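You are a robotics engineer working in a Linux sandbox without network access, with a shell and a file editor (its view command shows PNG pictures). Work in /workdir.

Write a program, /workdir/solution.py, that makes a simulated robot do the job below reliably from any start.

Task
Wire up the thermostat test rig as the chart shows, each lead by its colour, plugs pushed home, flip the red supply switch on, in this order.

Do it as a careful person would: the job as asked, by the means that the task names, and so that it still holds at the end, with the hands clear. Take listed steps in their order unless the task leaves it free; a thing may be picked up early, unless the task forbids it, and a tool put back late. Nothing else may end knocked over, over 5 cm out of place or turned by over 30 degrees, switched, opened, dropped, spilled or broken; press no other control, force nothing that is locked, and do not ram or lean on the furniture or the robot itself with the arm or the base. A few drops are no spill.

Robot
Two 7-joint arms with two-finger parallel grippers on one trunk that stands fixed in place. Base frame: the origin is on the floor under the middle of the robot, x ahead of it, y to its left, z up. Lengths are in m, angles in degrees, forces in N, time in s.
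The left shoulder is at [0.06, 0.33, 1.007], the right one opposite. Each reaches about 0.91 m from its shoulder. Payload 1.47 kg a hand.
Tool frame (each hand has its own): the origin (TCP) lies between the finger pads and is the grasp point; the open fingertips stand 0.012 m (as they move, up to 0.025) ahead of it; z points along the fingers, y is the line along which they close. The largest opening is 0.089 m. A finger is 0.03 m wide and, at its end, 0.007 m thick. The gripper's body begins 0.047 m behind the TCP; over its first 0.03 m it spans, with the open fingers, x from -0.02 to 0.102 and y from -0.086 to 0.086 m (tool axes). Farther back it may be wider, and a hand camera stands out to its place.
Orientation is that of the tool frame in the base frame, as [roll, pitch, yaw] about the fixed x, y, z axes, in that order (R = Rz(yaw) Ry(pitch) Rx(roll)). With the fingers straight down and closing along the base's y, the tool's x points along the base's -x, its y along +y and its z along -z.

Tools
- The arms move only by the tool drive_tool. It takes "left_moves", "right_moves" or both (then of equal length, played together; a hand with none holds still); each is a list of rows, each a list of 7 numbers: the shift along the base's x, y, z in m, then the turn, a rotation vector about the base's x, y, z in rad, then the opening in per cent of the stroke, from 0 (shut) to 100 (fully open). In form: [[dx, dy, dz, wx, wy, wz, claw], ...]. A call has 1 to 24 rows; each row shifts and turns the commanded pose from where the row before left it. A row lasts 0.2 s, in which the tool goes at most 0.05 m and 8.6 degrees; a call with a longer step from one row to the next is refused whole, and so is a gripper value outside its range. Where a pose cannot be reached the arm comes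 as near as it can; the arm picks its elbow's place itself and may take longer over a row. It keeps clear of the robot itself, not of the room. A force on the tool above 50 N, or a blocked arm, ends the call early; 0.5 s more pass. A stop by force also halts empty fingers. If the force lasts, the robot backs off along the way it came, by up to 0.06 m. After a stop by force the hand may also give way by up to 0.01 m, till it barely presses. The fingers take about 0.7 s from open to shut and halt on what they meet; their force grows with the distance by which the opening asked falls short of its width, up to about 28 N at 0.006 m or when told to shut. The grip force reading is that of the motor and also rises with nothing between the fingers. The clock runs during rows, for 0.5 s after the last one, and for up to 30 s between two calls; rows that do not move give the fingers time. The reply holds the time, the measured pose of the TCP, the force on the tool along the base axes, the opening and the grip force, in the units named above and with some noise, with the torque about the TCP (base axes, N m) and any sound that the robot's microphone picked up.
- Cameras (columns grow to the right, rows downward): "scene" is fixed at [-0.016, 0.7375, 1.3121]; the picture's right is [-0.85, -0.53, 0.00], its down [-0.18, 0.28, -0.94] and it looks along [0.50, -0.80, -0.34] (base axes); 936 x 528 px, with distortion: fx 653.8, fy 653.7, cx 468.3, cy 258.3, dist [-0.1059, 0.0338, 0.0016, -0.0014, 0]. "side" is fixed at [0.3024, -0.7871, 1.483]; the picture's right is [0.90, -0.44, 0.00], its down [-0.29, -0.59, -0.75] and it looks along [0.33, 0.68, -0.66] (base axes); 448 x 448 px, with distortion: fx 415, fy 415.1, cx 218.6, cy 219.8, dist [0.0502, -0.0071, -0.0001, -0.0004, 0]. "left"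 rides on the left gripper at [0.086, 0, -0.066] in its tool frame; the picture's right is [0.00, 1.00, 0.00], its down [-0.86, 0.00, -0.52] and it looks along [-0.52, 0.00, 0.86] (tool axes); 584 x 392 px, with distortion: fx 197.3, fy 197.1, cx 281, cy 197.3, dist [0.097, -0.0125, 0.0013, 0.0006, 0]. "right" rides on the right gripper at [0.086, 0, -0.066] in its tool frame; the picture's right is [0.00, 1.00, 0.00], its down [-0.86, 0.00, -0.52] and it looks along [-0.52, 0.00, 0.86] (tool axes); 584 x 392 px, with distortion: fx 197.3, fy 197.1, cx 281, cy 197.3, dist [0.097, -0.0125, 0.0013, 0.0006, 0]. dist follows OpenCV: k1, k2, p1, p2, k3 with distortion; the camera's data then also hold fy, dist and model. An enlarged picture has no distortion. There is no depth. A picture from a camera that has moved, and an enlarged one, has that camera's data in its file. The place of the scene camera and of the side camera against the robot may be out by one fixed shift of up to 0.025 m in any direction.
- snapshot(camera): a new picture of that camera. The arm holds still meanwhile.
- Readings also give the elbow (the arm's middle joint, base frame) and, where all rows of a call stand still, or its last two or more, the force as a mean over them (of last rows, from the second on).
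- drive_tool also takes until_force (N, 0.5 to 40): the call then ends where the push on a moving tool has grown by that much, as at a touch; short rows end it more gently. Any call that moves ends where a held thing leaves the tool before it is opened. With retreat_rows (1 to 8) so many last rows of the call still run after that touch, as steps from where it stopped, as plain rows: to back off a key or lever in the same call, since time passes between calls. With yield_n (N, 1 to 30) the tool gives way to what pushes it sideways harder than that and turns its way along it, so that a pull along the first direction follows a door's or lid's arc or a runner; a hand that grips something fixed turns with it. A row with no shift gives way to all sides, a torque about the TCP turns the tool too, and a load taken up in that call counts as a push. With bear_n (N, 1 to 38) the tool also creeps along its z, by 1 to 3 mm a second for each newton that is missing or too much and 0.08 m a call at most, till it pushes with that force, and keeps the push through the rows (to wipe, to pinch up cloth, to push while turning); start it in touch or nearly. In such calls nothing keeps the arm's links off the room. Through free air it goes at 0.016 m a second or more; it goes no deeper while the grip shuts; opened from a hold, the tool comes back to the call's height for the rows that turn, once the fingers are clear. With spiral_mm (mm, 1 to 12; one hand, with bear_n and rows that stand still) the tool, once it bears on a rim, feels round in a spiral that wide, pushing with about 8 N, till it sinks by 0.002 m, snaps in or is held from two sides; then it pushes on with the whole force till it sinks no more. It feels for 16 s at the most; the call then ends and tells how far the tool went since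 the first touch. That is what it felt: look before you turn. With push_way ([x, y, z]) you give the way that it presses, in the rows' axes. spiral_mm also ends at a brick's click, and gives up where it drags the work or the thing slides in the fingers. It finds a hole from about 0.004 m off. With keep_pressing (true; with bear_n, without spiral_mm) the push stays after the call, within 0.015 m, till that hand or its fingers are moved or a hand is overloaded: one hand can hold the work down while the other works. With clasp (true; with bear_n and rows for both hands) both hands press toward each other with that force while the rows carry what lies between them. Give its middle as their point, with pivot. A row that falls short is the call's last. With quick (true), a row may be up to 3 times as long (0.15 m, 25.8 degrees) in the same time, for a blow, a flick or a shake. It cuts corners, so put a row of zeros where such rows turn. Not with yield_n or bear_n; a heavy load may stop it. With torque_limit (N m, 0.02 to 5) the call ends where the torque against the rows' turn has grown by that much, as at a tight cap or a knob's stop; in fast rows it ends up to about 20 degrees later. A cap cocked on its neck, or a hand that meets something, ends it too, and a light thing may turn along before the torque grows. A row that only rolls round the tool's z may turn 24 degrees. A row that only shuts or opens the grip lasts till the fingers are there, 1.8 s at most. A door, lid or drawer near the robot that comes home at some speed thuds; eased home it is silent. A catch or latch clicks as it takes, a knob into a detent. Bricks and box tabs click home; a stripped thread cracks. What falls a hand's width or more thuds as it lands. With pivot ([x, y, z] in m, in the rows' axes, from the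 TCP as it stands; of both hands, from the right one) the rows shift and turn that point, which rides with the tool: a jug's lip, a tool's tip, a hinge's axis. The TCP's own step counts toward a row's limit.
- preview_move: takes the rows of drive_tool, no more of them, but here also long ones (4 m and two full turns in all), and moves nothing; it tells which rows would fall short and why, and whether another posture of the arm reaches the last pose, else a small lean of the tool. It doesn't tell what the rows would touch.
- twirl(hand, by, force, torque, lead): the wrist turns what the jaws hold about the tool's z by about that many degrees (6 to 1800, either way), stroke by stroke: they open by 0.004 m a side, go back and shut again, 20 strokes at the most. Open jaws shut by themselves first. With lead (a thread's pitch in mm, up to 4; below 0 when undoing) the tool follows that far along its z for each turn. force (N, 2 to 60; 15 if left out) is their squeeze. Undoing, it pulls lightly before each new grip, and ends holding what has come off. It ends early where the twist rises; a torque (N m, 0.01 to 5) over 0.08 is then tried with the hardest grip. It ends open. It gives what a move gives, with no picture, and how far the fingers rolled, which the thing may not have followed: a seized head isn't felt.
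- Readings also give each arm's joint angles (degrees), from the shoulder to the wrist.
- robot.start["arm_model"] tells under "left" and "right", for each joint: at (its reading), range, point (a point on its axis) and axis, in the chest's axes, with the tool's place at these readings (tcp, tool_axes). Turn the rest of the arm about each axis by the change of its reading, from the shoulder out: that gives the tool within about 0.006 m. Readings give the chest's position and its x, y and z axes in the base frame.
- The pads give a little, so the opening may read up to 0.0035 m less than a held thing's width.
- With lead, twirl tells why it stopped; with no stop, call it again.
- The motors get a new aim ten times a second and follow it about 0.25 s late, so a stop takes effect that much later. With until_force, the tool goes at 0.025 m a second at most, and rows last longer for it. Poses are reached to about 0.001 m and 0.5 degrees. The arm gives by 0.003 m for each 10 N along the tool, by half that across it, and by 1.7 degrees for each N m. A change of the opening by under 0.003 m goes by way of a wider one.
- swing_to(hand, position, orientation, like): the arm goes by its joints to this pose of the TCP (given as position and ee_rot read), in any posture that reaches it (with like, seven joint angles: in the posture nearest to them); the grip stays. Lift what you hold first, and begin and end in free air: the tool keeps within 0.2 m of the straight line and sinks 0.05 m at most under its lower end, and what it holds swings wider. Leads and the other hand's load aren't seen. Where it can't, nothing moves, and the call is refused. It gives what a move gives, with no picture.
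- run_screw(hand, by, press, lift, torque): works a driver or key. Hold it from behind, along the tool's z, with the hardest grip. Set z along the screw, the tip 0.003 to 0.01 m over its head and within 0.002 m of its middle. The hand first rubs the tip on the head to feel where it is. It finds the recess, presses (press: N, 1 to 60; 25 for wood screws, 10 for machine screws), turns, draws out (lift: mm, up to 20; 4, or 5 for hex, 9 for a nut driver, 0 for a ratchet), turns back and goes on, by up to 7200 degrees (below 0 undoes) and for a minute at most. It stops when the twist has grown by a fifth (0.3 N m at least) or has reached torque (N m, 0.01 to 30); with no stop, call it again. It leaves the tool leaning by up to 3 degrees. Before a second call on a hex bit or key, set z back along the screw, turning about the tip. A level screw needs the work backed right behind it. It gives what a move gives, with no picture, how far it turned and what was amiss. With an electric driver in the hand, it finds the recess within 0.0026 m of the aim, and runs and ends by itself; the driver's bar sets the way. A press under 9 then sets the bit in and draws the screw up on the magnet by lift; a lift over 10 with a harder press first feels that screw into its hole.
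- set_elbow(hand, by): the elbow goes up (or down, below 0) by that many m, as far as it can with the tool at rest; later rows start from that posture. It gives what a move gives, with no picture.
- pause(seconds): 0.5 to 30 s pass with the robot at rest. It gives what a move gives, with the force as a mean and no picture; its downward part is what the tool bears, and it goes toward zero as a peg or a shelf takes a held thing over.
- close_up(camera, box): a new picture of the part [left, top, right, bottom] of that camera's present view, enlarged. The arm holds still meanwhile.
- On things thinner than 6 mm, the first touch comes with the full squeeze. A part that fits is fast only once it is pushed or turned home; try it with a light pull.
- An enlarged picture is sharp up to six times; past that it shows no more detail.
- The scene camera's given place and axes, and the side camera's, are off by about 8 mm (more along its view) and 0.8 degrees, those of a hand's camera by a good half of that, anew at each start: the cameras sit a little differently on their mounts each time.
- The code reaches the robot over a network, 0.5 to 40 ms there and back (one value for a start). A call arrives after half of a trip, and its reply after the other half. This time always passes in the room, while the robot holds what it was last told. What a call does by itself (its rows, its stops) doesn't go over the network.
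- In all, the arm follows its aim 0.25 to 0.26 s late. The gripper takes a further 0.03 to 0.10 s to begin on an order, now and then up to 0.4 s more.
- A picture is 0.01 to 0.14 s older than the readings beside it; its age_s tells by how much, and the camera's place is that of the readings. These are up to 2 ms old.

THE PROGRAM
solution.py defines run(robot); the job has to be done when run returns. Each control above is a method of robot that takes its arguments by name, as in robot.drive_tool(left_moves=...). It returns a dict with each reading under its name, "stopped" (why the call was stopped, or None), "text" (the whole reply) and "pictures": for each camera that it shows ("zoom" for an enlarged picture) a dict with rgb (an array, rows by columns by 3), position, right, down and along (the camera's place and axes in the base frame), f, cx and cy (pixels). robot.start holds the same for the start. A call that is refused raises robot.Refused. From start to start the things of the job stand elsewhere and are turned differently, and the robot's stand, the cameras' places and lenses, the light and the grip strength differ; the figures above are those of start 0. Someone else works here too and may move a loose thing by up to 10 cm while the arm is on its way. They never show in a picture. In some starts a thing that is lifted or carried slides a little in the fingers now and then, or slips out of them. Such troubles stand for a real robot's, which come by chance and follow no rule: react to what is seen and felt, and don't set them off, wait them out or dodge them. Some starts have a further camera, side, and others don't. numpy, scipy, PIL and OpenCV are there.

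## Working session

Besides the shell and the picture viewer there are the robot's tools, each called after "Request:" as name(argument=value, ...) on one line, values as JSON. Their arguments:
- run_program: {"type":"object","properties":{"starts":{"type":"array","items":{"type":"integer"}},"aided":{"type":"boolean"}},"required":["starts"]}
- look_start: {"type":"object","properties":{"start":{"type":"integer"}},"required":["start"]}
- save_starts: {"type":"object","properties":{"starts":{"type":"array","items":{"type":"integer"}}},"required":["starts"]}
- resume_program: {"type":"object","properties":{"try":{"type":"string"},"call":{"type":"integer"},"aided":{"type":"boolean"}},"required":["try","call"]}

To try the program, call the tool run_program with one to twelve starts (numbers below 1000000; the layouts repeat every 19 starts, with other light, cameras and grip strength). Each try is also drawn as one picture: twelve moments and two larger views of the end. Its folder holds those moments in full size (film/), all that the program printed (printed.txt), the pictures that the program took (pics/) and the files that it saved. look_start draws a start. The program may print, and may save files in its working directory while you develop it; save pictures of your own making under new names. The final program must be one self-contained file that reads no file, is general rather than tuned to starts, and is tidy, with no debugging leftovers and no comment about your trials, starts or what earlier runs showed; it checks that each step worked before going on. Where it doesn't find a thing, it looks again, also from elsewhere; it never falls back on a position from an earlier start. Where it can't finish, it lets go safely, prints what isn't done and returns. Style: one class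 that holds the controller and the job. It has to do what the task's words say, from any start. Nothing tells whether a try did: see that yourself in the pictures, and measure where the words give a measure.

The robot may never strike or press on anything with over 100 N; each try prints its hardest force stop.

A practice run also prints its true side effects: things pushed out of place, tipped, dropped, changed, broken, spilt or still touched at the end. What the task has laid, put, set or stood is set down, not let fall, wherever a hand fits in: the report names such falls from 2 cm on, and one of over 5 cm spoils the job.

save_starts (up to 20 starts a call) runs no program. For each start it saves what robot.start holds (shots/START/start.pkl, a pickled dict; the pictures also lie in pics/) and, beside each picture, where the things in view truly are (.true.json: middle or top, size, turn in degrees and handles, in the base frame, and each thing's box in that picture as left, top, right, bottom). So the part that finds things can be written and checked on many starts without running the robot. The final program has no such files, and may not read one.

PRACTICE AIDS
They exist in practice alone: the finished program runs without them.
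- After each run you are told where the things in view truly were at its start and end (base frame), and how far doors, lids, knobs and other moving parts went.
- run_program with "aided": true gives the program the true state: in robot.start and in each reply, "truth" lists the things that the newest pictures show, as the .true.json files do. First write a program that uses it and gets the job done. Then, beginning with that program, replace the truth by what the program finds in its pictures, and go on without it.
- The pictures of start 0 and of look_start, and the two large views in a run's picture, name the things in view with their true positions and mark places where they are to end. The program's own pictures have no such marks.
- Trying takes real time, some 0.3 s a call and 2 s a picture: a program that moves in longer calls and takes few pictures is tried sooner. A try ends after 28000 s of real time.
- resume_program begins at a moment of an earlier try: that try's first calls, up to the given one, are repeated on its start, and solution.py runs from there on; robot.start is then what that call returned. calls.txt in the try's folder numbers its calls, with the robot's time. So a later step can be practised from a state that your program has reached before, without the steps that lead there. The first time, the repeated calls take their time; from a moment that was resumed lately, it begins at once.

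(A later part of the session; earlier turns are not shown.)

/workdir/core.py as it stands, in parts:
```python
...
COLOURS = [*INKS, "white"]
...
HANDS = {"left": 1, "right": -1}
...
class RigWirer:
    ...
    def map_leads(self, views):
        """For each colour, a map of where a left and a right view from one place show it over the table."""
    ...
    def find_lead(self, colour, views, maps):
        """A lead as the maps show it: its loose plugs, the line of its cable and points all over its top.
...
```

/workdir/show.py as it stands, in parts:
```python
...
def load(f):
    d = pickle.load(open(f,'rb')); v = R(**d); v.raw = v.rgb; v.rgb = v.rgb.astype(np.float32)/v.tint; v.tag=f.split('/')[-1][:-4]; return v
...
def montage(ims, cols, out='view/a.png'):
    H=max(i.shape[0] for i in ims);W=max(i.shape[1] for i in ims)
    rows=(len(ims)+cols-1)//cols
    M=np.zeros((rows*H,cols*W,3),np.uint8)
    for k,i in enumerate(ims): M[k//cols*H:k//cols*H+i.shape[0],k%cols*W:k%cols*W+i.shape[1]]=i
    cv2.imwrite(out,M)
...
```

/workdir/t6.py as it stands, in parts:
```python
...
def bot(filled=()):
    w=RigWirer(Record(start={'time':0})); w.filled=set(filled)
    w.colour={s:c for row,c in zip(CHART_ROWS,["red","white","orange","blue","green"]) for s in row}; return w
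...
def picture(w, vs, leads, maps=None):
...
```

```bash
cd /workdir && cat devtail.py && cat t9.py && cat show.py && cat t6.py
```

```text
import pickle as _pk, sys as _sys, traceback as _tb, time as _tm
def _mm(v): return np.round(np.asarray(v) * 1e3, 1)
class Dev(RigWirer):
    n = 0
    calls = 0
    def look(self, hand, at=None, span=None):
        v = super().look(hand, at, span); Dev.n += 1
        tag = f"v{Dev.n:03d}_{_sys._getframe(1).f_code.co_name.strip('<>').replace('listcomp', 'survey')}"
        d = dict(vars(v)); d['rgb'] = np.clip(np.round(v.rgb * self.tint[hand]), 0, 255).astype(np.uint8)
        d.update(tint=self.tint[hand], pose=self.pose(hand), filled=set(self.filled), at=at)
        _pk.dump(d, open(tag + '.pkl', 'wb')); v.tag = tag
        return v
    def search_plug(self, guess, views, *a, **k):
        p = super().search_plug(guess, views, *a, **k)
        who = _sys._getframe(1).f_code.co_name
        print(f"     {views[-1].tag} {p.colour} at {_mm(p.centre)} shift {_mm(guess.axes.T @ (p.centre - guess.centre))} turn "
              f"{Rotation.from_matrix(guess.axes.T @ p.axes).as_rotvec(degrees=True).round(1)} rise {p.rise:.1f} sup {p.support:.2f} {p.end_support:.2f}")
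        for v in views:
            _pk.dump(dict(guess={x: getattr(guess, x) for x in ('colour', 'centre', 'axes')}, fit={x: getattr(p, x) for x in ('colour', 'centre', 'axes')},
                          views=[v.tag for v in views]), open(v.tag + '.fit', 'wb'))
        return p
    def call(self, control, **a):
        r = super().call(control, **a)
        if control not in ('snapshot', 'close_up'):
            extra = [l for l in r['text'].split('\n') if l and not l.startswith(('time', 'left_', 'right_', 'chest', 'left joints', 'right joints'))]
            text = ' | '.join(extra).replace('; the commanded pose is now the measured one', '').replace('the force on the tool changed by as much as was asked', 'FORCE')
            if extra and not (control == 'swing_to' and len(text) < 0): print('      >>', r.get('time'), _sys._getframe(2).f_code.co_name, text[:260])
        return r
    def calibrate(self, hand):
        super().calibrate(hand); print('   ', hand, 'mount', _mm(self.mount[hand][:3]), np.degrees(self.mount[hand][3:]).round(2), 'rig', self.rig[hand].round(4), 'tint', self.tint[hand].round(2), 'pics', Dev.n)
    def survey(self, hand, attempt):
        leads = super().survey(hand, attempt)
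        print(f"  survey v{Dev.n - 1:03d} t={self.state['time']} try {attempt}: " + '; '.join(f"{c[0]} L{0 if l.line is None else 2 * len(l.line)} " + ' '.join(f"({p.centre[0]*1e3:.0f},{p.centre[1]*1e3:.0f},{p.heading:.0f})" for p in l.plugs) for c, l in leads.items()))
        return leads
    def free_end(self, leads, socket):
        e = super().free_end(leads, socket); print('    end for', socket, 'snare', round(e.snare, 3), 'plug', e.plug and (_mm(e.plug.centre[:2]), round(e.plug.score, 2), round(e.plug.support, 2))); return e
    def grips(self, plug):
        g = super().grips(plug); print('    grips', len(g), 'least hindrance', min([round(x.hindrance, 2) for x in g], default=None)); return g
    def plan(self, plug, grips, centre, onward):
        p = super().plan(plug, grips, centre, onward)
        print('    plan to', _mm(centre), p and (p[0], {k: round(float(v), 3) for k, v in vars(p[1]).items() if k != 'pose'}, 'yaw', round(p[1].pose[3]))); return p
    def draws(self, end):
        d = super().draws(end); print('    draws', len(d), [(_mm(a), round(h), _mm(g)) for a, h, g in d[:2]]); return d
    def close_on(self, hand, grasp):
        r = super().close_on(hand, grasp); print('    closed', r, 'width', self.width(hand), 'off', _mm((self.pose(hand) - grasp)[:3]), (self.pose(hand) - grasp)[3:].round(1), 'F', self.state[hand + '_ft_force'], 'grip', self.state[hand + '_grip_force']); return r
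    def find_rings(self, view, sockets, within):
        r = super().find_rings(view, sockets, within)
        if len(sockets) == 1: print('    mouth', [_mm(v - [0, SOCKET_Y[k], 0]) for k, v in r.items()])
        return r
    def push(self, hand, distance, force):
        a = self.pose(hand); r = super().push(hand, distance, force)
        print('    push', r, 'went', _mm((self.pose(hand) - a)[:3]), 'F', self.state[hand + '_ft_force'], 'w', self.width(hand), 'j', np.round(self.state[hand + '_joint angles'])); return r
    def lower(self, hand):
        print('    lower from', _mm(self.pose(hand)[:3]), 'w', self.width(hand), 'F', self.state[hand + '_ft_force']); super().lower(hand)


def run(robot):
    np.set_printoptions(suppress=True, linewidth=200, legacy='1.25')
    d = Dev(robot)
    try:
        d.run()
    except Exception:
        print(_tb.format_exc())
    print('.' * 1200)
    print('RESULT home', len(d.home), 'switch', d.switched_on, 'tries', list(d.tries[s] for s in ORDER), 'pics', Dev.n)
import cv2, numpy as np, core, sys, glob, time
from core import *
from show import load, montage
from t6 import bot
np.set_printoptions(suppress=True,linewidth=200)
TRUE={'009_start0':(0.73,-0.195),'009_start2':(0.68,-0.145),'009_start5':(0.58,-0.145),'009_start9':(0.63,0.005),'009_start10':(0.63,-0.045),'009_start13':(0.68,-0.095)}
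import pickle
out={}
for r,(X,Y) in TRUE.items():
    w=bot(); vs=[load(f) for f in sorted(glob.glob(f'runs/{r}/v*calibrate.pkl'))]
    rough,sc=w.match_rig([load(f) for f in sorted(glob.glob(f'runs/{r}/v*.pkl')) if 'find_rig' in f or 'survey' in f and int(f.split('/')[-1][1:4])<7][-2:])
    print(r,'rough',(np.r_[(rough[:3]-[X,Y,0.786])*1e3,rough[3]]).round(1),round(sc,2))
    prior=np.array(([0.006]*3+[0.008]*3)*2+[0.02]*3+[3.0]); x=np.zeros(16); S=[]
    def mount(x,h): return x[:6] if h=='left' else x[6:12]
    def errors(x):
        m=[]
        for v,so,px,_ in S:
            w.place_view(v,mount(x,v.hand),rough+x[12:]); m.append((project(v,so)-px).ravel()/v.focal[0]/0.0006)
        return np.concatenate(m+[x/prior])
    cnt=[]
    for v in vs:
        w.place_view(v,mount(x,v.hand),rough+x[12:]); n=sum(s[0].hand==v.hand for s in S)
        rings=w.find_rings(v,SOCKET_Y,0.007 if n>1 else 0.016); cnt.append(len(rings))
        if len(rings)<3: continue
        S.append((v,np.array([[0,SOCKET_Y[s],0] for s in rings]),project(v,np.array(list(rings.values()))),list(rings)))
        fit=least_squares(errors,x,loss='soft_l1',x_scale=prior); x=fit.x
    rig=rough+x[12:]; cov=np.linalg.inv(fit.jac.T@fit.jac)
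    print('  ',cnt,'rig err',((rig[:3]-[X,Y,0.786])*1e3).round(2),rig[3].round(2),'rms',errors(x).std().round(2),'max',np.abs(errors(x)).max().round(1))
    for h in HANDS: print('     ',h,(mount(x,h)[:3]*1e3).round(1),np.degrees(mount(x,h)[3:]).round(2))
    print('      sd',(np.sqrt(np.diag(cov))*np.r_[[1e3]*3,[57.3]*3,[1e3]*3,[57.3]*3,[1e3]*3,1]).round(2))
    out[r]=dict(rig=rig,left=x[:6],right=x[6:12])
    for v,so,px,names in S:
        w.place_view(v,mount(x,v.hand),rig)
        d=(project(v,so)-px)/v.focal[0]*length(so-v.eye)[:,None]*1e3
        if r in ('009_start5','009_start9'): print('       ',v.hand,v.pose[3:].round(0),' '.join(f"{SOCKET_Y[n]*1e3:.0f}:({a:.2f},{b:.2f})" for n,(a,b) in zip(names,d)))
pickle.dump(out,open('cal009.pkl','wb'))
import sys, glob, pickle, cv2, numpy as np
from types import SimpleNamespace as R
import core
# usage: show.py run pattern cols scale [from to]
def load(f):
    d = pickle.load(open(f,'rb')); v = R(**d); v.raw = v.rgb; v.rgb = v.rgb.astype(np.float32)/v.tint; v.tag=f.split('/')[-1][:-4]; return v
def draw_plug(im, v, p, col):
    B = core.BODY
    c = np.array([[a,b,d] for a in (-1,1) for b in (-1,1) for d in (-1,1)])*B
    px = core.project(v, p['centre'] + c @ p['axes'].T)
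    for i in range(8):
        for j in range(i):
            if bin(i^j).count('1')==1: cv2.line(im, tuple(np.round(px[i]*16).astype(int)), tuple(np.round(px[j]*16).astype(int)), col, 1, cv2.LINE_AA, 4)
def montage(ims, cols, out='view/a.png'):
    H=max(i.shape[0] for i in ims);W=max(i.shape[1] for i in ims)
    rows=(len(ims)+cols-1)//cols
    M=np.zeros((rows*H,cols*W,3),np.uint8)
    for k,i in enumerate(ims): M[k//cols*H:k//cols*H+i.shape[0],k%cols*W:k%cols*W+i.shape[1]]=i
    cv2.imwrite(out,M)
if __name__=='__main__':
    run, pat, cols, sc = sys.argv[1], sys.argv[2], int(sys.argv[3]), float(sys.argv[4])
    lo, hi = (int(sys.argv[5]), int(sys.argv[6])) if len(sys.argv)>6 else (0,9999)
    import re, os
    d = glob.glob(f'runs/{run}*')[0]
    fs = [f for f in sorted(glob.glob(d+'/v*.pkl')) if re.search(pat, f.split('/')[-1]) and lo<=int(f.split('/')[-1][1:4])<=hi]
    ims=[]
    for f in fs:
        v=load(f); im=np.ascontiguousarray(v.raw[...,::-1])
        if os.path.exists(f[:-4]+'.fit') and not os.environ.get('RAW'):
            ft=pickle.load(open(f[:-4]+'.fit','rb'))
            draw_plug(im,v,ft['fit'],(255,255,0))
        im=cv2.resize(im[::-1,::-1],None,fx=sc,fy=sc,interpolation=cv2.INTER_AREA if sc<1 else cv2.INTER_CUBIC)
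        cv2.putText(im,v.tag+' '+v.hand,(4,14),0,0.45,(0,255,255),1); ims.append(im)
    montage(ims,cols); print(len(ims), ims[0].shape)
import cv2, numpy as np, core, time, sys, glob, pickle
from core import *
from show import load, montage
COL={'red':(0,0,160),'orange':(0,90,160),'green':(0,110,0),'blue':(160,40,0),'white':(160,0,160)}
def bot(filled=()):
    w=RigWirer(Record(start={'time':0})); w.filled=set(filled)
    w.colour={s:c for row,c in zip(CHART_ROWS,["red","white","orange","blue","green"]) for s in row}; return w
def px(p): return (int(round((MAP_Y[-1]-p[1])*1000)), int(round((MAP_X[-1]-p[0])*1000)))
def picture(w, vs, leads, maps=None):
    G=grid(MAP_X,MAP_Y,[LYING_Z]); rg=[sample(v,v.raw.astype(np.float32),G) for v in vs]
    rgb=np.nan_to_num(np.where((MAP_Y>vs[0].eye[1])[None,:,None],rg[0],rg[1]))
    im=np.ascontiguousarray(np.clip(rgb,0,255).astype(np.uint8)[::-1,::-1,::-1])
    for c,l in leads.items():
        if l.line is not None:
            for i,p in enumerate(l.line[::2]): cv2.circle(im,px(p),0,COL[c],-1)
            for o in leads.values():
                if o is not l and o.line is not None:
                    for p in l.track[w.passes_under(l,o)]: cv2.circle(im,px(p),4,COL[c],1)
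        for p in l.plugs:
            cv2.arrowedLine(im,px(p.centre),px(p.centre+0.03*p.axes[:,0]),(0,0,0),1,tipLength=0.2)
    return im
if __name__=='__main__':
    ims=[]
    for r,a,b,f in (('008_start10','v016_run','v017_run',()),('008_start10','v026_run','v027_run',['thermostat ALARM']),('008_start13','v026_run','v027_run',['thermostat ALARM'])):
        w=bot(f); vs=[load(f'runs/{r}/{n}.pkl') for n in (a,b)]
        w.tint={h:vs[0].tint for h in HANDS}; vs[0]=w.balance(vs[0]); vs[1].rgb=vs[1].raw/w.tint[vs[0].hand]; print(w.tint[vs[0].hand])
        t=time.time(); maps=w.map_leads(vs); leads={c:w.find_lead(c,vs,maps) for c in COLOURS}; print('time',time.time()-t, [w.shows_plug(vs,s) for s in SOCKET_Y])
        for c,l in leads.items(): print(c,len(l.line)*2,[(np.round(p.centre[:2]*1e3),round(p.heading),round(p.score,2),round(p.support,2)) for p in l.plugs])
        im=picture(w,vs,leads)
        for s in ('thermostat POWER','thermostat PROBE'):
            e=w.free_end(leads,s); t=time.time(); d=w.draws(e); g=w.grips(e.plug); print(s,e.snare,len(d),d[:1],time.time()-t, g[0].hindrance)
            cv2.arrowedLine(im,px(d[0][0]),px(d[0][2]),(255,0,255),1,tipLength=0.05)
        ims+= [im, np.clip(np.dstack([maps['blue']+maps['white'],maps['green']+maps['white']+0.5*maps['orange'],maps['red']+maps['orange']+maps['white']])*255,0,255).astype(np.uint8)[::-1,::-1]]
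    montage(ims,2)
    for r in ('008_start10','008_start13'): print(bot().chart_colours(load(f'runs/{r}/v015_run.pkl')), [bot().lamp_lit(load(f'runs/{r}/{n}_run.pkl')) for n in ('v028','v029')])
```

```bash
cd /workdir && ls runs/009_start2 | head -20; grep -v '^\.\.\.\.' runs/009_start2/printed.txt | cut -c1-230 | head -230
```

```text
calls.txt
film
film.png
pics
printed.txt
solution.py
v001_find_rig.pkl
v002_find_rig.pkl
v003_calibrate.pkl
v004_calibrate.pkl
v005_calibrate.pkl
v006_calibrate.pkl
v007_calibrate.pkl
v008_calibrate.pkl
v009_calibrate.pkl
v010_calibrate.pkl
v011_calibrate.pkl
v012_calibrate.pkl
v013_calibrate.pkl
v014_calibrate.pkl
    left mount [0.6 3.9 5.1] [-0.13  0.17  0.15] rig [ 0.68   -0.1458  0.7866  0.0511] tint [1.02 1.01 0.96] pics 9
    right mount [ 2.6 -1.4  1.2] [-0.36 -0.09  0.25] rig [ 0.6797 -0.1452  0.7858 -0.472 ] tint [0.98 1.01 1.  ] pics 15
[  49.0 s] chart: red joins 12 V SUPPLY and thermostat POWER
[  49.0 s] chart: white joins PROBE and thermostat PROBE
[  49.0 s] chart: orange joins thermostat HEAT and HEATER
[  49.0 s] chart: blue joins thermostat COOL and FAN
[  49.0 s] chart: green joins thermostat ALARM and ALARM
  survey v017 t=55.5 try 0: r L442 (-140,-290,-85) (-127,144,96); o L442 (-116,239,86) (-109,-200,-79); g L444 (-208,-181,-85) (-235,255,92); b L440 (-56,172,82) (-50,-267,-82); w L446 (-258,138,108) (-233,-299,-89)
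    end for thermostat ALARM snare 0.0 plug (array([-235. ,  255.3]), 1.35, 0.89)
    grips 14 least hindrance 0.0
    plan to [-40. -66.   0.] ('right', {'pitch': 5.0, 'gap': 0.023, 'lift': 0.001, 'lean': 0.0, 'nose': 0.004, 'hold': 0.683, 'hindrance': 0.0, 'firm': 1.0, 'cost': 0.12}, 'yaw', -268)
[  61.1 s] taking the green plug for thermostat ALARM with the right hand
     v020_take green at [-237.7  253.9  -40. ] shift [-1.3  2.8  0.2] turn [5.3 4.2 6.5] rise -5.0 sup 0.89 1.00
    closed True width 0.0124 off [-0.2  0.2 -0.2] [0.4 0.2 0.1] F [0.1, 0.7, -0.1] grip 28.1
     v021_check_hold green at [-39.3 -66.5  -0.5] shift [ 0.7  0.1 -0.2] turn [ 0.7 -2.8 -0.1] rise 2.6 sup 0.89 1.00
    mouth [array([ 0. , -0. ,  0.5])]
      >> 93.4 push heard: snap | stopped in row 18 (right hand): FORCE; the commanded pose now lies on the row's line, as far along as the tool got
    push True went [13.4  0.6 -1.2] F [-2.2, -0.4, -0.7] w 0.0124 j [ 45.  40. -39. 102.  33.  41. 171.]
     v022_seating green at [-14.5 -65.9   0. ] shift [0.5 0.1 0. ] turn [-2.4  0.  -0.5] rise -0.0 sup 1.00 1.00
[  97.6 s] the green plug is home in thermostat ALARM
  survey v023 t=108.8 try 0: r L442 (-140,-291,-85) (-127,144,97); o L442 (-116,239,86) (-108,-200,-79); g L446 (-199,-245,-49); b L442 (-56,172,83) (-50,-267,-81); w L444 (-233,-296,-89) (-262,141,97)
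    end for thermostat COOL snare 0.0 plug (array([-56., 172.]), 1.36, 0.86)
    grips 11 least hindrance 0.0
    plan to [-40. -33.   0.] ('right', {'pitch': 5.0, 'gap': 0.018, 'lift': 0.001, 'lean': -3.0, 'nose': 0.004, 'hold': 0.622, 'hindrance': 0.0, 'firm': 1.0, 'cost': 0.41}, 'yaw', -277)
[ 113.5 s] taking the blue plug for thermostat COOL with the right hand
     v026_take blue at [-57.5 170.9 -40.4] shift [-1.3  1.4 -0.2] turn [-1.2 -1.1  5.9] rise -1.2 sup 0.93 0.95
    closed True width 0.0125 off [-0.6 -0.1 -0.3] [-0.2  0.4 -0.3] F [0.6, 0.4, 0.1] grip 27.7
     v027_check_hold blue at [-38.4 -33.3  -0.2] shift [1.9 0.2 0.1] turn [ 0.8  0.7 -0. ] rise -0.9 sup 0.96 1.00
    mouth [array([0. , 0.2, 0.2])]
      >> 144.9 push heard: snap | stopped in row 18 (right hand): FORCE; the commanded pose now lies on the row's line, as far along as the tool got
    push True went [14.   0.3 -0.9] F [-0.3, 0.7, -1.0] w 0.0125 j [ 49.  43. -42.  96.  35.  47. 174.]
     v028_seating blue at [-14.2 -32.8  -0. ] shift [ 0.8  0.2 -0. ] turn [ 1.8  0.1 -0.1] rise -0.1 sup 1.00 1.00
[ 148.8 s] the blue plug is home in thermostat COOL
  survey v029 t=159.1 try 0: r L442 (-141,-290,-85) (-127,144,97); o L442 (-116,239,86) (-109,-201,-77); g L446 (-199,-245,-48); b L432 (-29,-351,-64); w L444 (-233,-296,-88) (-262,141,97)
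    end for thermostat HEAT snare 0.0 plug (array([-116.4,  238.7]), 1.4, 0.97)
    grips 14 least hindrance 0.0
    plan to [-40.   0.   0.] ('left', {'pitch': 18.0, 'gap': 0.023, 'lift': 0.001, 'lean': 0.0, 'nose': 0.004, 'hold': 0.417, 'hindrance': 0.0, 'firm': 1.0, 'cost': 1.24}, 'yaw', 86)
[ 159.1 s] taking the orange plug for thermostat HEAT with the left hand
     v032_take orange at [-115.6  239.1  -40.4] shift [ 0.4 -0.8 -0.3] turn [ 2.2 -1.8  4.3] rise -0.8 sup 0.96 0.93
    closed True width 0.0126 off [ 1.7  1.5 -0.1] [ 0.3 -0.3  0.1] F [-0.5, 0.6, -0.1] grip 27.6
     v033_check_hold orange at [-39.5  -0.1   1.1] shift [ 0.8 -0.9  1.1] turn [-1.   0.1  0.6] rise 0.2 sup 0.92 1.00
    mouth [array([ 0. , -0.1, -0.1])]
      >> 192.2 push heard: snap | stopped in row 18 (left hand): FORCE; the commanded pose now lies on the row's line, as far along as the tool got
    push True went [13.7 -0.1  0.4] F [-1.4, -2.2, -0.8] w 0.0126 j [  38.   64.    8.   49.  -24.   56. -128.]
     v034_seating orange at [-14.5   0.1  -0. ] shift [ 0.5  0.1 -0. ] turn [0.3 0.1 0.1] rise -0.1 sup 1.00 1.00
[ 196.1 s] the orange plug is home in thermostat HEAT
  survey v035 t=199.5 try 0: r L444 (-140,-293,-86) (-150,141,69); o L442 (-107,-260,-45); g L446 (-199,-245,-48); b L434 (-26,-357,-55); w L446 (-233,-296,-89) (-262,141,98)
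    end for 12 V SUPPLY snare 0.0 plug (array([-149.5,  140.7]), 1.37, 0.92)
    grips 14 least hindrance 0.0
    plan to [-40. 223.   0.] ('left', {'pitch': 5.0, 'gap': 0.023, 'lift': 0.001, 'lean': 0.0, 'nose': 0.004, 'hold': 0.678, 'hindrance': 0.0, 'firm': 1.0, 'cost': 0.12}, 'yaw', 69)
[ 199.5 s] taking the red plug for 12 V SUPPLY with the left hand
     v038_take red at [-148.3  141.2  -39.7] shift [ 1.  -1.   0.3] turn [2.8 3.9 4.6] rise -4.6 sup 0.92 0.92
    closed True width 0.0125 off [-0.1  0.9 -1. ] [ 0.1 -0.2 -0.1] F [0.4, 0.4, 0.2] grip 28.1
     v039_check_hold red at [-39.2 221.9  -0.4] shift [ 0.6 -1.  -0.1] turn [-0.3 -0.6  0.1] rise 0.7 sup 1.00 1.00
    mouth [array([ 0. ,  0.1, -0.1])]
      >> 227.4 push heard: snap | stopped in row 15 (left hand): FORCE; the commanded pose now lies on the row's line, as far along as the tool got
    push True went [12.1  1.  -0.7] F [0.0, 0.1, -1.1] w 0.0125 j [  21.   40.    3.   90.   -8.   43. -150.]
     v040_seating red at [-15.9 223.   -0. ] shift [-0.9 -0.  -0. ] turn [0.9 0.1 0.4] rise -0.1 sup 0.97 0.89
[ 231.4 s] the red plug is home in 12 V SUPPLY
  survey v041 t=237.5 try 0: r L458 (-160,-161,-98); o L440 (-117,-213,-61); g L448 (-199,-248,-47); b L432 (-26,-361,-55); w L444 (-233,-299,-88) (-263,139,98)
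    end for thermostat POWER snare 0.104 plug (array([-159.7, -161.3]), 1.28, 0.97)
    grips 14 least hindrance 0.0
    draws 17 [(array([-115.6,   43.9]), 91, array([-75. , 174.1])), (array([-117.,   64.]), 87, array([-75. , 194.3]))]
[ 242.2 s] drawing the red lead into the open with the left hand
      >> 250.2 close_on stopped in row 8 (left hand): FORCE; the commanded pose now lies on the row's line, as far along as the tool got
    closed True width 0.0003 off [-0.3 -0.2  2.3] [-0.  -0.   0.1] F [-0.2, -0.9, 1.2] grip 22.3
    lower from [-76.3 175.8  -6.5] w 0.0003 F [0.3, 0.1, 0.0]
  survey v043 t=270.0 try 1: r L444 (-170,-135,-94); o L432 (-122,-206,-73); g L436 (-199,-248,-48); b L420 (-26,-360,-61); w L0 (-234,-307,-91) (-236,-283,100)
    end for thermostat POWER snare 0.08 plug (array([-170.1, -134.8]), 1.29, 0.93)
    grips 14 least hindrance 0.0
    draws 21 [(array([-166.5,  -22.6]), 88, array([-172.2,   93.4])), (array([-164.5,   -2.6]), 79, array([-172.2,  113.6]))]
[ 274.4 s] drawing the red lead into the open with the left hand
    closed True width 0.0031 off [-1.2 -0.3  0.1] [-0.1  0.1  0. ] F [0.0, -0.2, 0.3] grip 27.9
    lower from [-171.    91.3   -6.1] w 0.0031 F [0.2, -0.5, -0.3]
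  survey v045 t=303.0 try 2: r L448 (-185,-20,-102); o L430 (-136,-172,-70); g L448 (-210,-254,-59); b L438 (-25,-361,-54); w L446 (-233,-299,-86) (-262,138,95)
    end for thermostat POWER snare 0.036 plug (array([-184.9,  -20.2]), 1.19, 0.91)
    grips 14 least hindrance 1.9
    draws 23 [(array([-192.1,   91.1]), 110, array([-230.6,  174.1])), (array([-201.5,  170.8]), 103, array([-250. ,  254.8]))]
[ 307.9 s] drawing the red lead into the open with the left hand
    closed True width 0.0028 off [ 1.6 -1.  -1.4] [0.  0.  0.2] F [1.0, 0.6, 1.6] grip 28.4
    lower from [-230.7  175.2   -6.4] w 0.0028 F [0.1, 0.2, -0.8]
  survey v047 t=334.1 try 3: r L442 (-204,67,-60); o L436 (-160,-110,-57); g L450 (-210,-254,-64); b L434 (-26,-361,-57); w L454 (-263,139,99) (-233,-307,-91)
    end for thermostat POWER snare 0.0 plug (array([-204.2,   66.9]), 1.37, 0.97)
    grips 14 least hindrance 0.0
    plan to [-40.  66.   0.] ('right', {'pitch': 5.0, 'gap': 0.023, 'lift': 0.005, 'lean': 0.0, 'nose': 0.004, 'hold': 0.367, 'hindrance': 0.0, 'firm': 1.0, 'cost': 1.52}, 'yaw', -60)
[ 334.1 s] taking the red plug for thermostat POWER with the right hand
     v050_take red at [-204.5   65.1  -36.1] shift [ 1.4 -0.9  4.1] turn [-3.5  2.6  1.2] rise -2.4 sup 0.93 0.92
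    closed True width 0.0123 off [-2.  -0.8 -0.7] [ 0.   0.  -0.1] F [-0.3, -0.5, -0.3] grip 27.7
     v051_check_hold red at [-39.2  65.1  -0.5] shift [ 0.5  0.2 -0.1] turn [-0.2 -0.6 -0.6] rise 0.3 sup 1.00 1.00
    mouth [array([ 0. ,  0.2, -0.1])]
      >> 361.1 push heard: snap | stopped in row 16 (right hand): FORCE; the commanded pose now lies on the row's line, as far along as the tool got
    push True went [12.1  0.6 -1. ] F [-0.4, -0.1, -0.8] w 0.0123 j [  15.   42.   11.   87.  -15.   47. -147.]
     v052_seating red at [-15.6  66.2   0. ] shift [-0.6  0.2  0. ] turn [-3.9  0.  -0.8] rise 0.0 sup 1.00 1.00
[ 365.0 s] the red plug is home in thermostat POWER
  survey v053 t=370.2 try 0: r L452 ; o L436 (-161,-108,-55); g L446 (-210,-251,-64); b L434 (-26,-357,-55); w L444 (-233,-296,-88) (-263,140,98)
    end for PROBE snare 0.0 plug (array([-262.6,  140.4]), 1.37, 0.89)
    grips 14 least hindrance 0.0
    plan to [-45. 132.   0.] ('left', {'pitch': 5.0, 'gap': 0.018, 'lift': 0.001, 'lean': 0.0, 'nose': 0.004, 'hold': 0.672, 'hindrance': 0.15, 'firm': 1.0, 'cost': 0.47}, 'yaw', 98)
[ 370.2 s] taking the white plug for PROBE with the left hand
     v056_take white at [-262.2  141.5  -39.5] shift [ 1.  -0.6  0.6] turn [0.8 1.  1.4] rise -1.6 sup 0.86 0.83
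    closed True width 0.0124 off [ 0.4 -0.2  0.1] [ 0.2  0.3 -0.3] F [0.3, 0.0, -0.4] grip 28.2
     v057_check_hold white at [-44.  131.4  -0.2] shift [ 0.6 -0.9  0. ] turn [0.7 0.9 0.1] rise -1.0 sup 1.00 1.00
    mouth [array([ 0. , -0.1,  0.2])]
      >> 398.2 push heard: snap | stopped in row 21 (left hand): FORCE; the commanded pose now lies on the row's line, as far along as the tool got
    push True went [16.8  1.1 -0.1] F [-1.9, -0.9, -0.1] w 0.0124 j [  27.   50.    6.   72.  -10.   54. -144.]
     v058_seating white at [-15.5 132.    0. ] shift [-0.5 -0.   0. ] turn [0.5 0.1 0.2] rise -0.1 sup 0.99 0.94
[ 402.1 s] the white plug is home in PROBE
  survey v059 t=407.4 try 0: r L452 ; o L438 (-160,-111,-54); g L448 (-204,-234,-63); b L432 (-25,-361,-55); w L450 (-232,-221,-100)
    end for thermostat PROBE snare 0.024 plug (array([-231.8, -220.9]), 1.32, 0.92)
    grips 14 least hindrance 0.0
    draws 25 [(array([-149.5,   -4.4]), 77, array([-172.2,   53.1])), (array([-215.4, -171.4]), 73, array([-211.1, -108.3]))]
[ 411.8 s] drawing the white lead into the open with the left hand
    closed True width 0.0026 off [-0.9 -0.8  0.4] [-0.  -0.3  0. ] F [0.0, 0.2, -0.5] grip 27.0
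    lower from [-171.3   52.8   -5.9] w 0.0026 F [0.3, -0.3, 0.1]
  survey v061 t=438.2 try 1: r L428 ; o L432 (-161,-112,-57); g L434 (-200,-171,-50); b L420 (-26,-361,-61); w L438 (-231,-161,-89)
    end for thermostat PROBE snare 0.026 plug (array([-230.9, -160.6]), 1.25, 0.88)
    grips 14 least hindrance 0.07
    draws 27 [(array([-239.2,  -49.9]), 95, array([-250. ,   12.8])), (array([-143. ,  108.6]), 15, array([-94.4, 154. ]))]
[ 441.9 s] drawing the white lead into the open with the left hand
    closed True width 0.0038 off [-0.4 -0.4  1.2] [-0.4  0.1  0.2] F [-0.6, -0.5, 0.2] grip 27.7
    lower from [-249.6   12.3   -6.2] w 0.0038 F [0.9, 0.1, 0.3]
      >> 457.9 lower stopped in row 4 (left hand): FORCE; the commanded pose now lies on the row's line, as far along as the tool got
  survey v063 t=467.2 try 2: r L456 ; o L432 (-160,-112,-50); g L440 (-232,-109,-51); b L440 (-25,-361,-53); w L448 (-257,-100,-90)
    end for thermostat PROBE snare 0.032 plug (array([-257.4,  -99.5]), 1.12, 0.99)
    grips 14 least hindrance 0.45
    draws 24 [(array([-256.3,  -28. ]), 93, array([-230.6,  113.6])), (array([-258.3,   -7.9]), 96, array([-230.6,  133.8]))]
[ 471.7 s] drawing the white lead into the open with the left hand
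    closed True width 0.0033 off [ 1.3  0.3 -0.4] [-0.1 -0.   0.2] F [-0.2, -0.5, -0.6] grip 28.2
    lower from [-231.   114.7   -5.3] w 0.0033 F [0.2, -0.6, 0.0]
     v067_seating orange at [-14.4   0.5  -0. ] shift [ 0.6  0.5 -0. ] turn [2.3 0.1 0.1] rise -0.1 sup 1.00 1.00
  survey v066 t=503.1 try 3: r L456 ; o L436 (-162,-113,-49); g L302 ; b L434 (-26,-360,-57); w L0 (-23,147,12)
    end for thermostat PROBE snare 0.0 plug None
[ 503.1 s] the white plug for thermostat PROBE is not in sight
  survey v068 t=506.8 try 4: r L454 ; o L436 (-162,-114,-49); g L332 ; b L434 (-26,-361,-55); w L0 (-25,142,3)
    end for thermostat PROBE snare 0.0 plug None
[ 506.8 s] the white plug for thermostat PROBE is not in sight
  survey v070 t=509.2 try 5: r L428 ; o L430 (-162,-113,-52); g L0 (-14,-78,-10); b L420 (-26,-361,-61); w L0 (-21,136,6)
    end for thermostat PROBE snare 0.0 plug None
[ 509.2 s] the white plug for thermostat PROBE is not in sight
  survey v072 t=513.0 try 6: r L456 ; o L434 (-161,-114,-47); g L0 (-17,-60,-8); b L438 (-25,-361,-54); w L0 (-21,151,6)
    end for thermostat PROBE snare 0.0 plug None
[ 513.0 s] the white plug for thermostat PROBE is not in sight
     v076_seating orange at [-14.7   0.1  -0. ] shift [ 0.3  0.1 -0. ] turn [ 0.5  0.1 -0.1] rise -0.1 sup 1.00 1.00
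  survey v075 t=519.4 try 7: r L456 ; o L438 (-161,-113,-50); g L304 ; b L432 (-25,-361,-57); w L0 (-23,147,10)
    end for thermostat PROBE snare 0.0 plug None
[ 519.4 s] the white plug for thermostat PROBE is not in sight
  survey v077 t=523.7 try 0: r L452 ; o L436 (-161,-114,-49); g L330 ; b L434 (-25,-361,-55); w L0 (-23,142,7)
    end for HEATER snare 0.0 plug (array([-161.4, -114.1]), 1.38, 0.99)
    grips 14 least hindrance 0.0
    plan to [ -40. -137.    0.] ('right', {'pitch': 5.0, 'gap': 0.023, 'lift': 0.001, 'lean': 0.0, 'nose': 0.004, 'hold': 0.678, 'hindrance': 0.0, 'firm': 1.0, 'cost': 0.12}, 'yaw', -49)
[ 523.7 s] taking the orange plug for HEATER with the right hand
     v080_take orange at [-161.  -112.2  -39.7] shift [-1.2  1.6  0.4] turn [-3.3 -0.7 -1.9] rise -0.1 sup 0.95 0.95
    closed True width 0.0124 off [-1.1  0.5  0.5] [0.2 0.  0.3] F [0.5, 0.1, 0.4] grip 27.8
     v081_check_hold orange at [ -39.  -136.5    0.8] shift [0.4 0.4 0.8] turn [-0.2  3.2 -0.2] rise -3.0 sup 0.99 1.00
    mouth [array([0. , 0.2, 0.9])]
      >> 547.8 push heard: snap | stopped in row 17 (right hand): FORCE; the commanded pose now lies on the row's line, as far along as the tool got
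    push True went [13.8  1.1 -0.1] F [-0.9, 0.1, -0.8] w 0.0124 j [   2.   32.    3.  101.   -3.   42. -173.]
     v082_seating orange at [ -13.3 -136.3   -0. ] shift [ 1.7  0.7 -0. ] turn [-0.8  0.1 -0.3] rise -0.1 sup 0.97 0.89
[ 551.6 s] the orange plug is home in HEATER
  survey v083 t=554.5 try 0: r L454 ; o L450 ; g L330 ; b L434 (-26,-361,-55); w L0 (-28,142,4)
    end for FAN snare 0.0 plug (array([ -26.1, -361. ]), 1.33, 0.95)
    grips 8 least hindrance 0.0
    plan to [ -40. -220.    0.] None
    plan to [ -82. -222.  -40.] ('right', {'pitch': 5.0, 'gap': 0.018, 'lift': 0.001, 'lean': 12.0, 'nose': 0.004, 'hold': 0.439, 'hindrance': 0.0, 'firm': 0.0, 'cost': 1.647}, 'yaw', -55)
[ 554.5 s] taking the blue plug for FAN with the right hand
     v086_take blue at [ -21.3 -360.1  -40.2] shift [ 2.   4.5 -0.2] turn [ 9.9  3.7 -1.3] rise -5.8 sup 0.86 0.86
  survey v087 t=565.0 try 1: r L430 ; o L428 ; g L0 (-17,-77,-11); b L420 (-26,-361,-61); w L0 (-19,137,7)
    end for FAN snare 0.0 plug (array([ -26.4, -360.6]), 1.38, 0.95)
    grips 8 least hindrance 0.0
    plan to [ -40. -220.    0.] None
    plan to [ -82. -222.  -40.] ('right', {'pitch': 5.0, 'gap': 0.018, 'lift': 0.001, 'lean': 15.0, 'nose': 0.004, 'hold': 0.378, 'hindrance': 0.0, 'firm': 0.0, 'cost': 2.103}, 'yaw', -61)
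[ 565.0 s] taking the blue plug for FAN with the right hand
     v090_take blue at [ -20.7 -360.7  -41.6] shift [ 2.9  4.9 -1.3] turn [9.2 2.1 4.3] rise -3.1 sup 0.89 0.97
    closed True width 0.0137 off [-2.4  2.8 -0.2] [-0.1  0.2  0. ] F [0.3, -0.3, 1.5] grip 28.3
[ 576.0 s] laying the blue plug down for a new grip
    lower from [ -92.4 -221.6   34.4] w 0.0137 F [0.7, 0.0, 0.8]
      >> 583.8 lower stopped in row 14 (right hand): FORCE; the commanded pose now lies on the row's line, as far along as the tool got
  survey v091 t=591.4 try 2: r L456 ; o L446 ; g L0 (-17,-60,-8); b L444 (-85,-229,-4); w L0 (-20,151,6)
    end for FAN snare 0.0 plug (array([ -85. , -228.7]), 1.39, 0.97)
    grips 14 least hindrance 0.0
    plan to [ -40. -220.    0.] ('right', {'pitch': 5.0, 'gap': 0.023, 'lift': 0.001, 'lean': 0.0, 'nose': 0.004, 'hold': 0.678, 'hindrance': 0.0, 'firm': 1.0, 'cost': 0.12}, 'yaw', -4)
[ 591.4 s] taking the blue plug for FAN with the right hand
     v094_take blue at [ -83.5 -226.7  -39.8] shift [1.3 2.  0.5] turn [ 0.9 -0.9  3.1] rise -1.7 sup 0.93 0.90
    closed True width 0.0121 off [ 0.1  1.4 -0.4] [ 0.5  0.  -0.2] F [-0.1, -1.0, -0.1] grip 28.2
     v095_check_hold blue at [ -39.8 -219.8    0.8] shift [0.5 0.5 0.6] turn [0.  0.9 0.2] rise -1.0 sup 0.95 1.00
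    mouth [array([0. , 0.2, 1.4])]
      >> 612.5 push heard: snap | stopped in row 19 (right hand): FORCE; the commanded pose now lies on the row's line, as far along as the tool got
    push True went [13.8 -0.4 -1.1] F [0.2, 0.6, -2.8] w 0.0121 j [ -26.   35.   25.  102.  -21.   42. -170.]
     v096_seating blue at [ -13.  -219.5   -0. ] shift [ 2.   0.5 -0. ] turn [ 0.2  0.1 -0.3] rise -0.1 sup 1.00 1.00
[ 616.5 s] the blue plug is home in FAN
  survey v097 t=621.2 try 0: r L452 ; o L446 ; g L328 ; b L446 ; w L0 (-26,142,1)
    end for ALARM snare 0.0 plug None
[ 621.2 s] the green plug for ALARM is not in sight
  survey v099 t=624.5 try 1: r L430 ; o L428 ; g L0 (-19,-77,-12); b L428 ; w L0 (-20,136,6)
    end for ALARM snare 0.0 plug None
[ 624.5 s] the green plug for ALARM is not in sight
  survey v101 t=628.1 try 2: r L456 ; o L446 ; g L0 (-17,-59,-8); b L446 ; w L0 (-23,151,12)
    end for ALARM snare 0.0 plug None
[ 628.1 s] the green plug for ALARM is not in sight
     v105_seating orange at [-14.5   0.3  -0. ] shift [ 0.5  0.3 -0. ] turn [-0.   0.1 -0.1] rise -0.1 sup 1.00 1.00
  survey v104 t=634.1 try 3: r L456 ; o L450 ; g L304 ; b L450 ; w L0 (-23,147,13)
    end for ALARM snare 0.0 plug None
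[ 634.1 s] the green plug for ALARM is not in sight
    draws 11 [(array([-248.5,   -7.8]), -20, array([-211.1,   12.8])), (array([-229.2,  -13.7]), -12, array([-191.7,   12.8]))]
[ 638.9 s] drawing the green lead into the open with the left hand
    closed True width 0.0028 off [0.9 0.3 0.2] [ 0.  -0.  -0.1] F [0.0, -0.9, 0.0] grip 28.0
    lower from [-212.3   12.9   -5.4] w 0.0028 F [-1.2, 0.0, 0.1]
  survey v106 t=663.4 try 4: r L452 ; o L446 ; g L340 ; b L446 ; w L0 (-27,142,3)
    end for ALARM snare 0.0 plug None
[ 663.4 s] the green plug for ALARM is not in sight
    draws 15 [(array([-239. ,    7.3]), -27, array([-172.2,   53.1])), (array([-247.9,   12.2]), -29, array([-172.2,   53.1]))]
[ 666.9 s] drawing the green lead into the open with the left hand
    closed True width 0.003 off [-0.5 -0.   1.9] [-0.3  0.1  0.1] F [0.1, 0.0, 0.5] grip 27.7
    lower from [-172.5   53.4   -7.8] w 0.003 F [-1.1, 0.5, -0.7]
  survey v108 t=692.9 try 5: r L430 ; o L426 ; g L0 (-22,-75,-11); b L428 ; w L0 (-18,137,7)
    end for ALARM snare 0.0 plug None
[ 692.9 s] the green plug for ALARM is not in sight
  survey v110 t=695.9 try 6: r L456 ; o L446 ; g L0 (-15,-60,-8); b L446 ; w L0 (-21,151,8)
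    end for ALARM snare 0.0 plug None
[ 695.9 s] the green plug for ALARM is not in sight
     v114_seating orange at [-14.7   0.4  -0. ] shift [ 0.3  0.4 -0. ] turn [ 0.1  0.1 -0.1] rise -0.1 sup 1.00 1.00
  survey v113 t=701.7 try 7: r L456 ; o L450 ; g L338 ; b L450 ; w L0 (-24,145,4)
    end for ALARM snare 0.0 plug None
[ 701.7 s] the green plug for ALARM is not in sight
    draws 15 [(array([-245. ,   33.5]), -34, array([-191.7,   32.9])), (array([-228.5,   21.9]), -32, array([-172.2,   32.9]))]
[ 707.1 s] drawing the green lead into the open with the left hand
    closed True width 0.0029 off [ 1.  -0.6  1.3] [ 0.  -0.1  0.3] F [-0.3, -0.2, -0.2] grip 27.9
    lower from [-191.2   35.    -7.9] w 0.0029 F [-0.2, 0.2, -0.1]
  survey v115 t=732.5 try 8: r L452 ; o L446 ; g L352 ; b L446 ; w L0 (-27,142,2)
    end for thermostat PROBE snare 0.0 plug None
```

```bash
cd /workdir && cat > t11.py <<'E'
import sys
from t6 import *
def maps_of(run, nums):
    ims=[]
    for n in nums:
        f=sorted(glob.glob(f'runs/{run}*/v{n:03d}_*.pkl'))[0]; g=sorted(glob.glob(f'runs/{run}*/v{n+1:03d}_*.pkl'))[0]
        vs=[load(f),load(g)]; w=bot(vs[0].filled); w.tint={h:vs[0].tint for h in HANDS}
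        maps=w.map_leads(vs); leads={c:w.find_lead(c,vs,maps) for c in COLOURS}
        im=picture(w,vs,leads); cv2.putText(im,f'{run} {n}',(4,14),0,0.5,(0,0,0),1); ims.append(im)
    return ims
if __name__=='__main__':
    montage(maps_of(sys.argv[1],map(int,sys.argv[2:])),2)
E
python3 t11.py 009_start2 17 41 53 59 61 63 65 68
```

```text
(no output)
```

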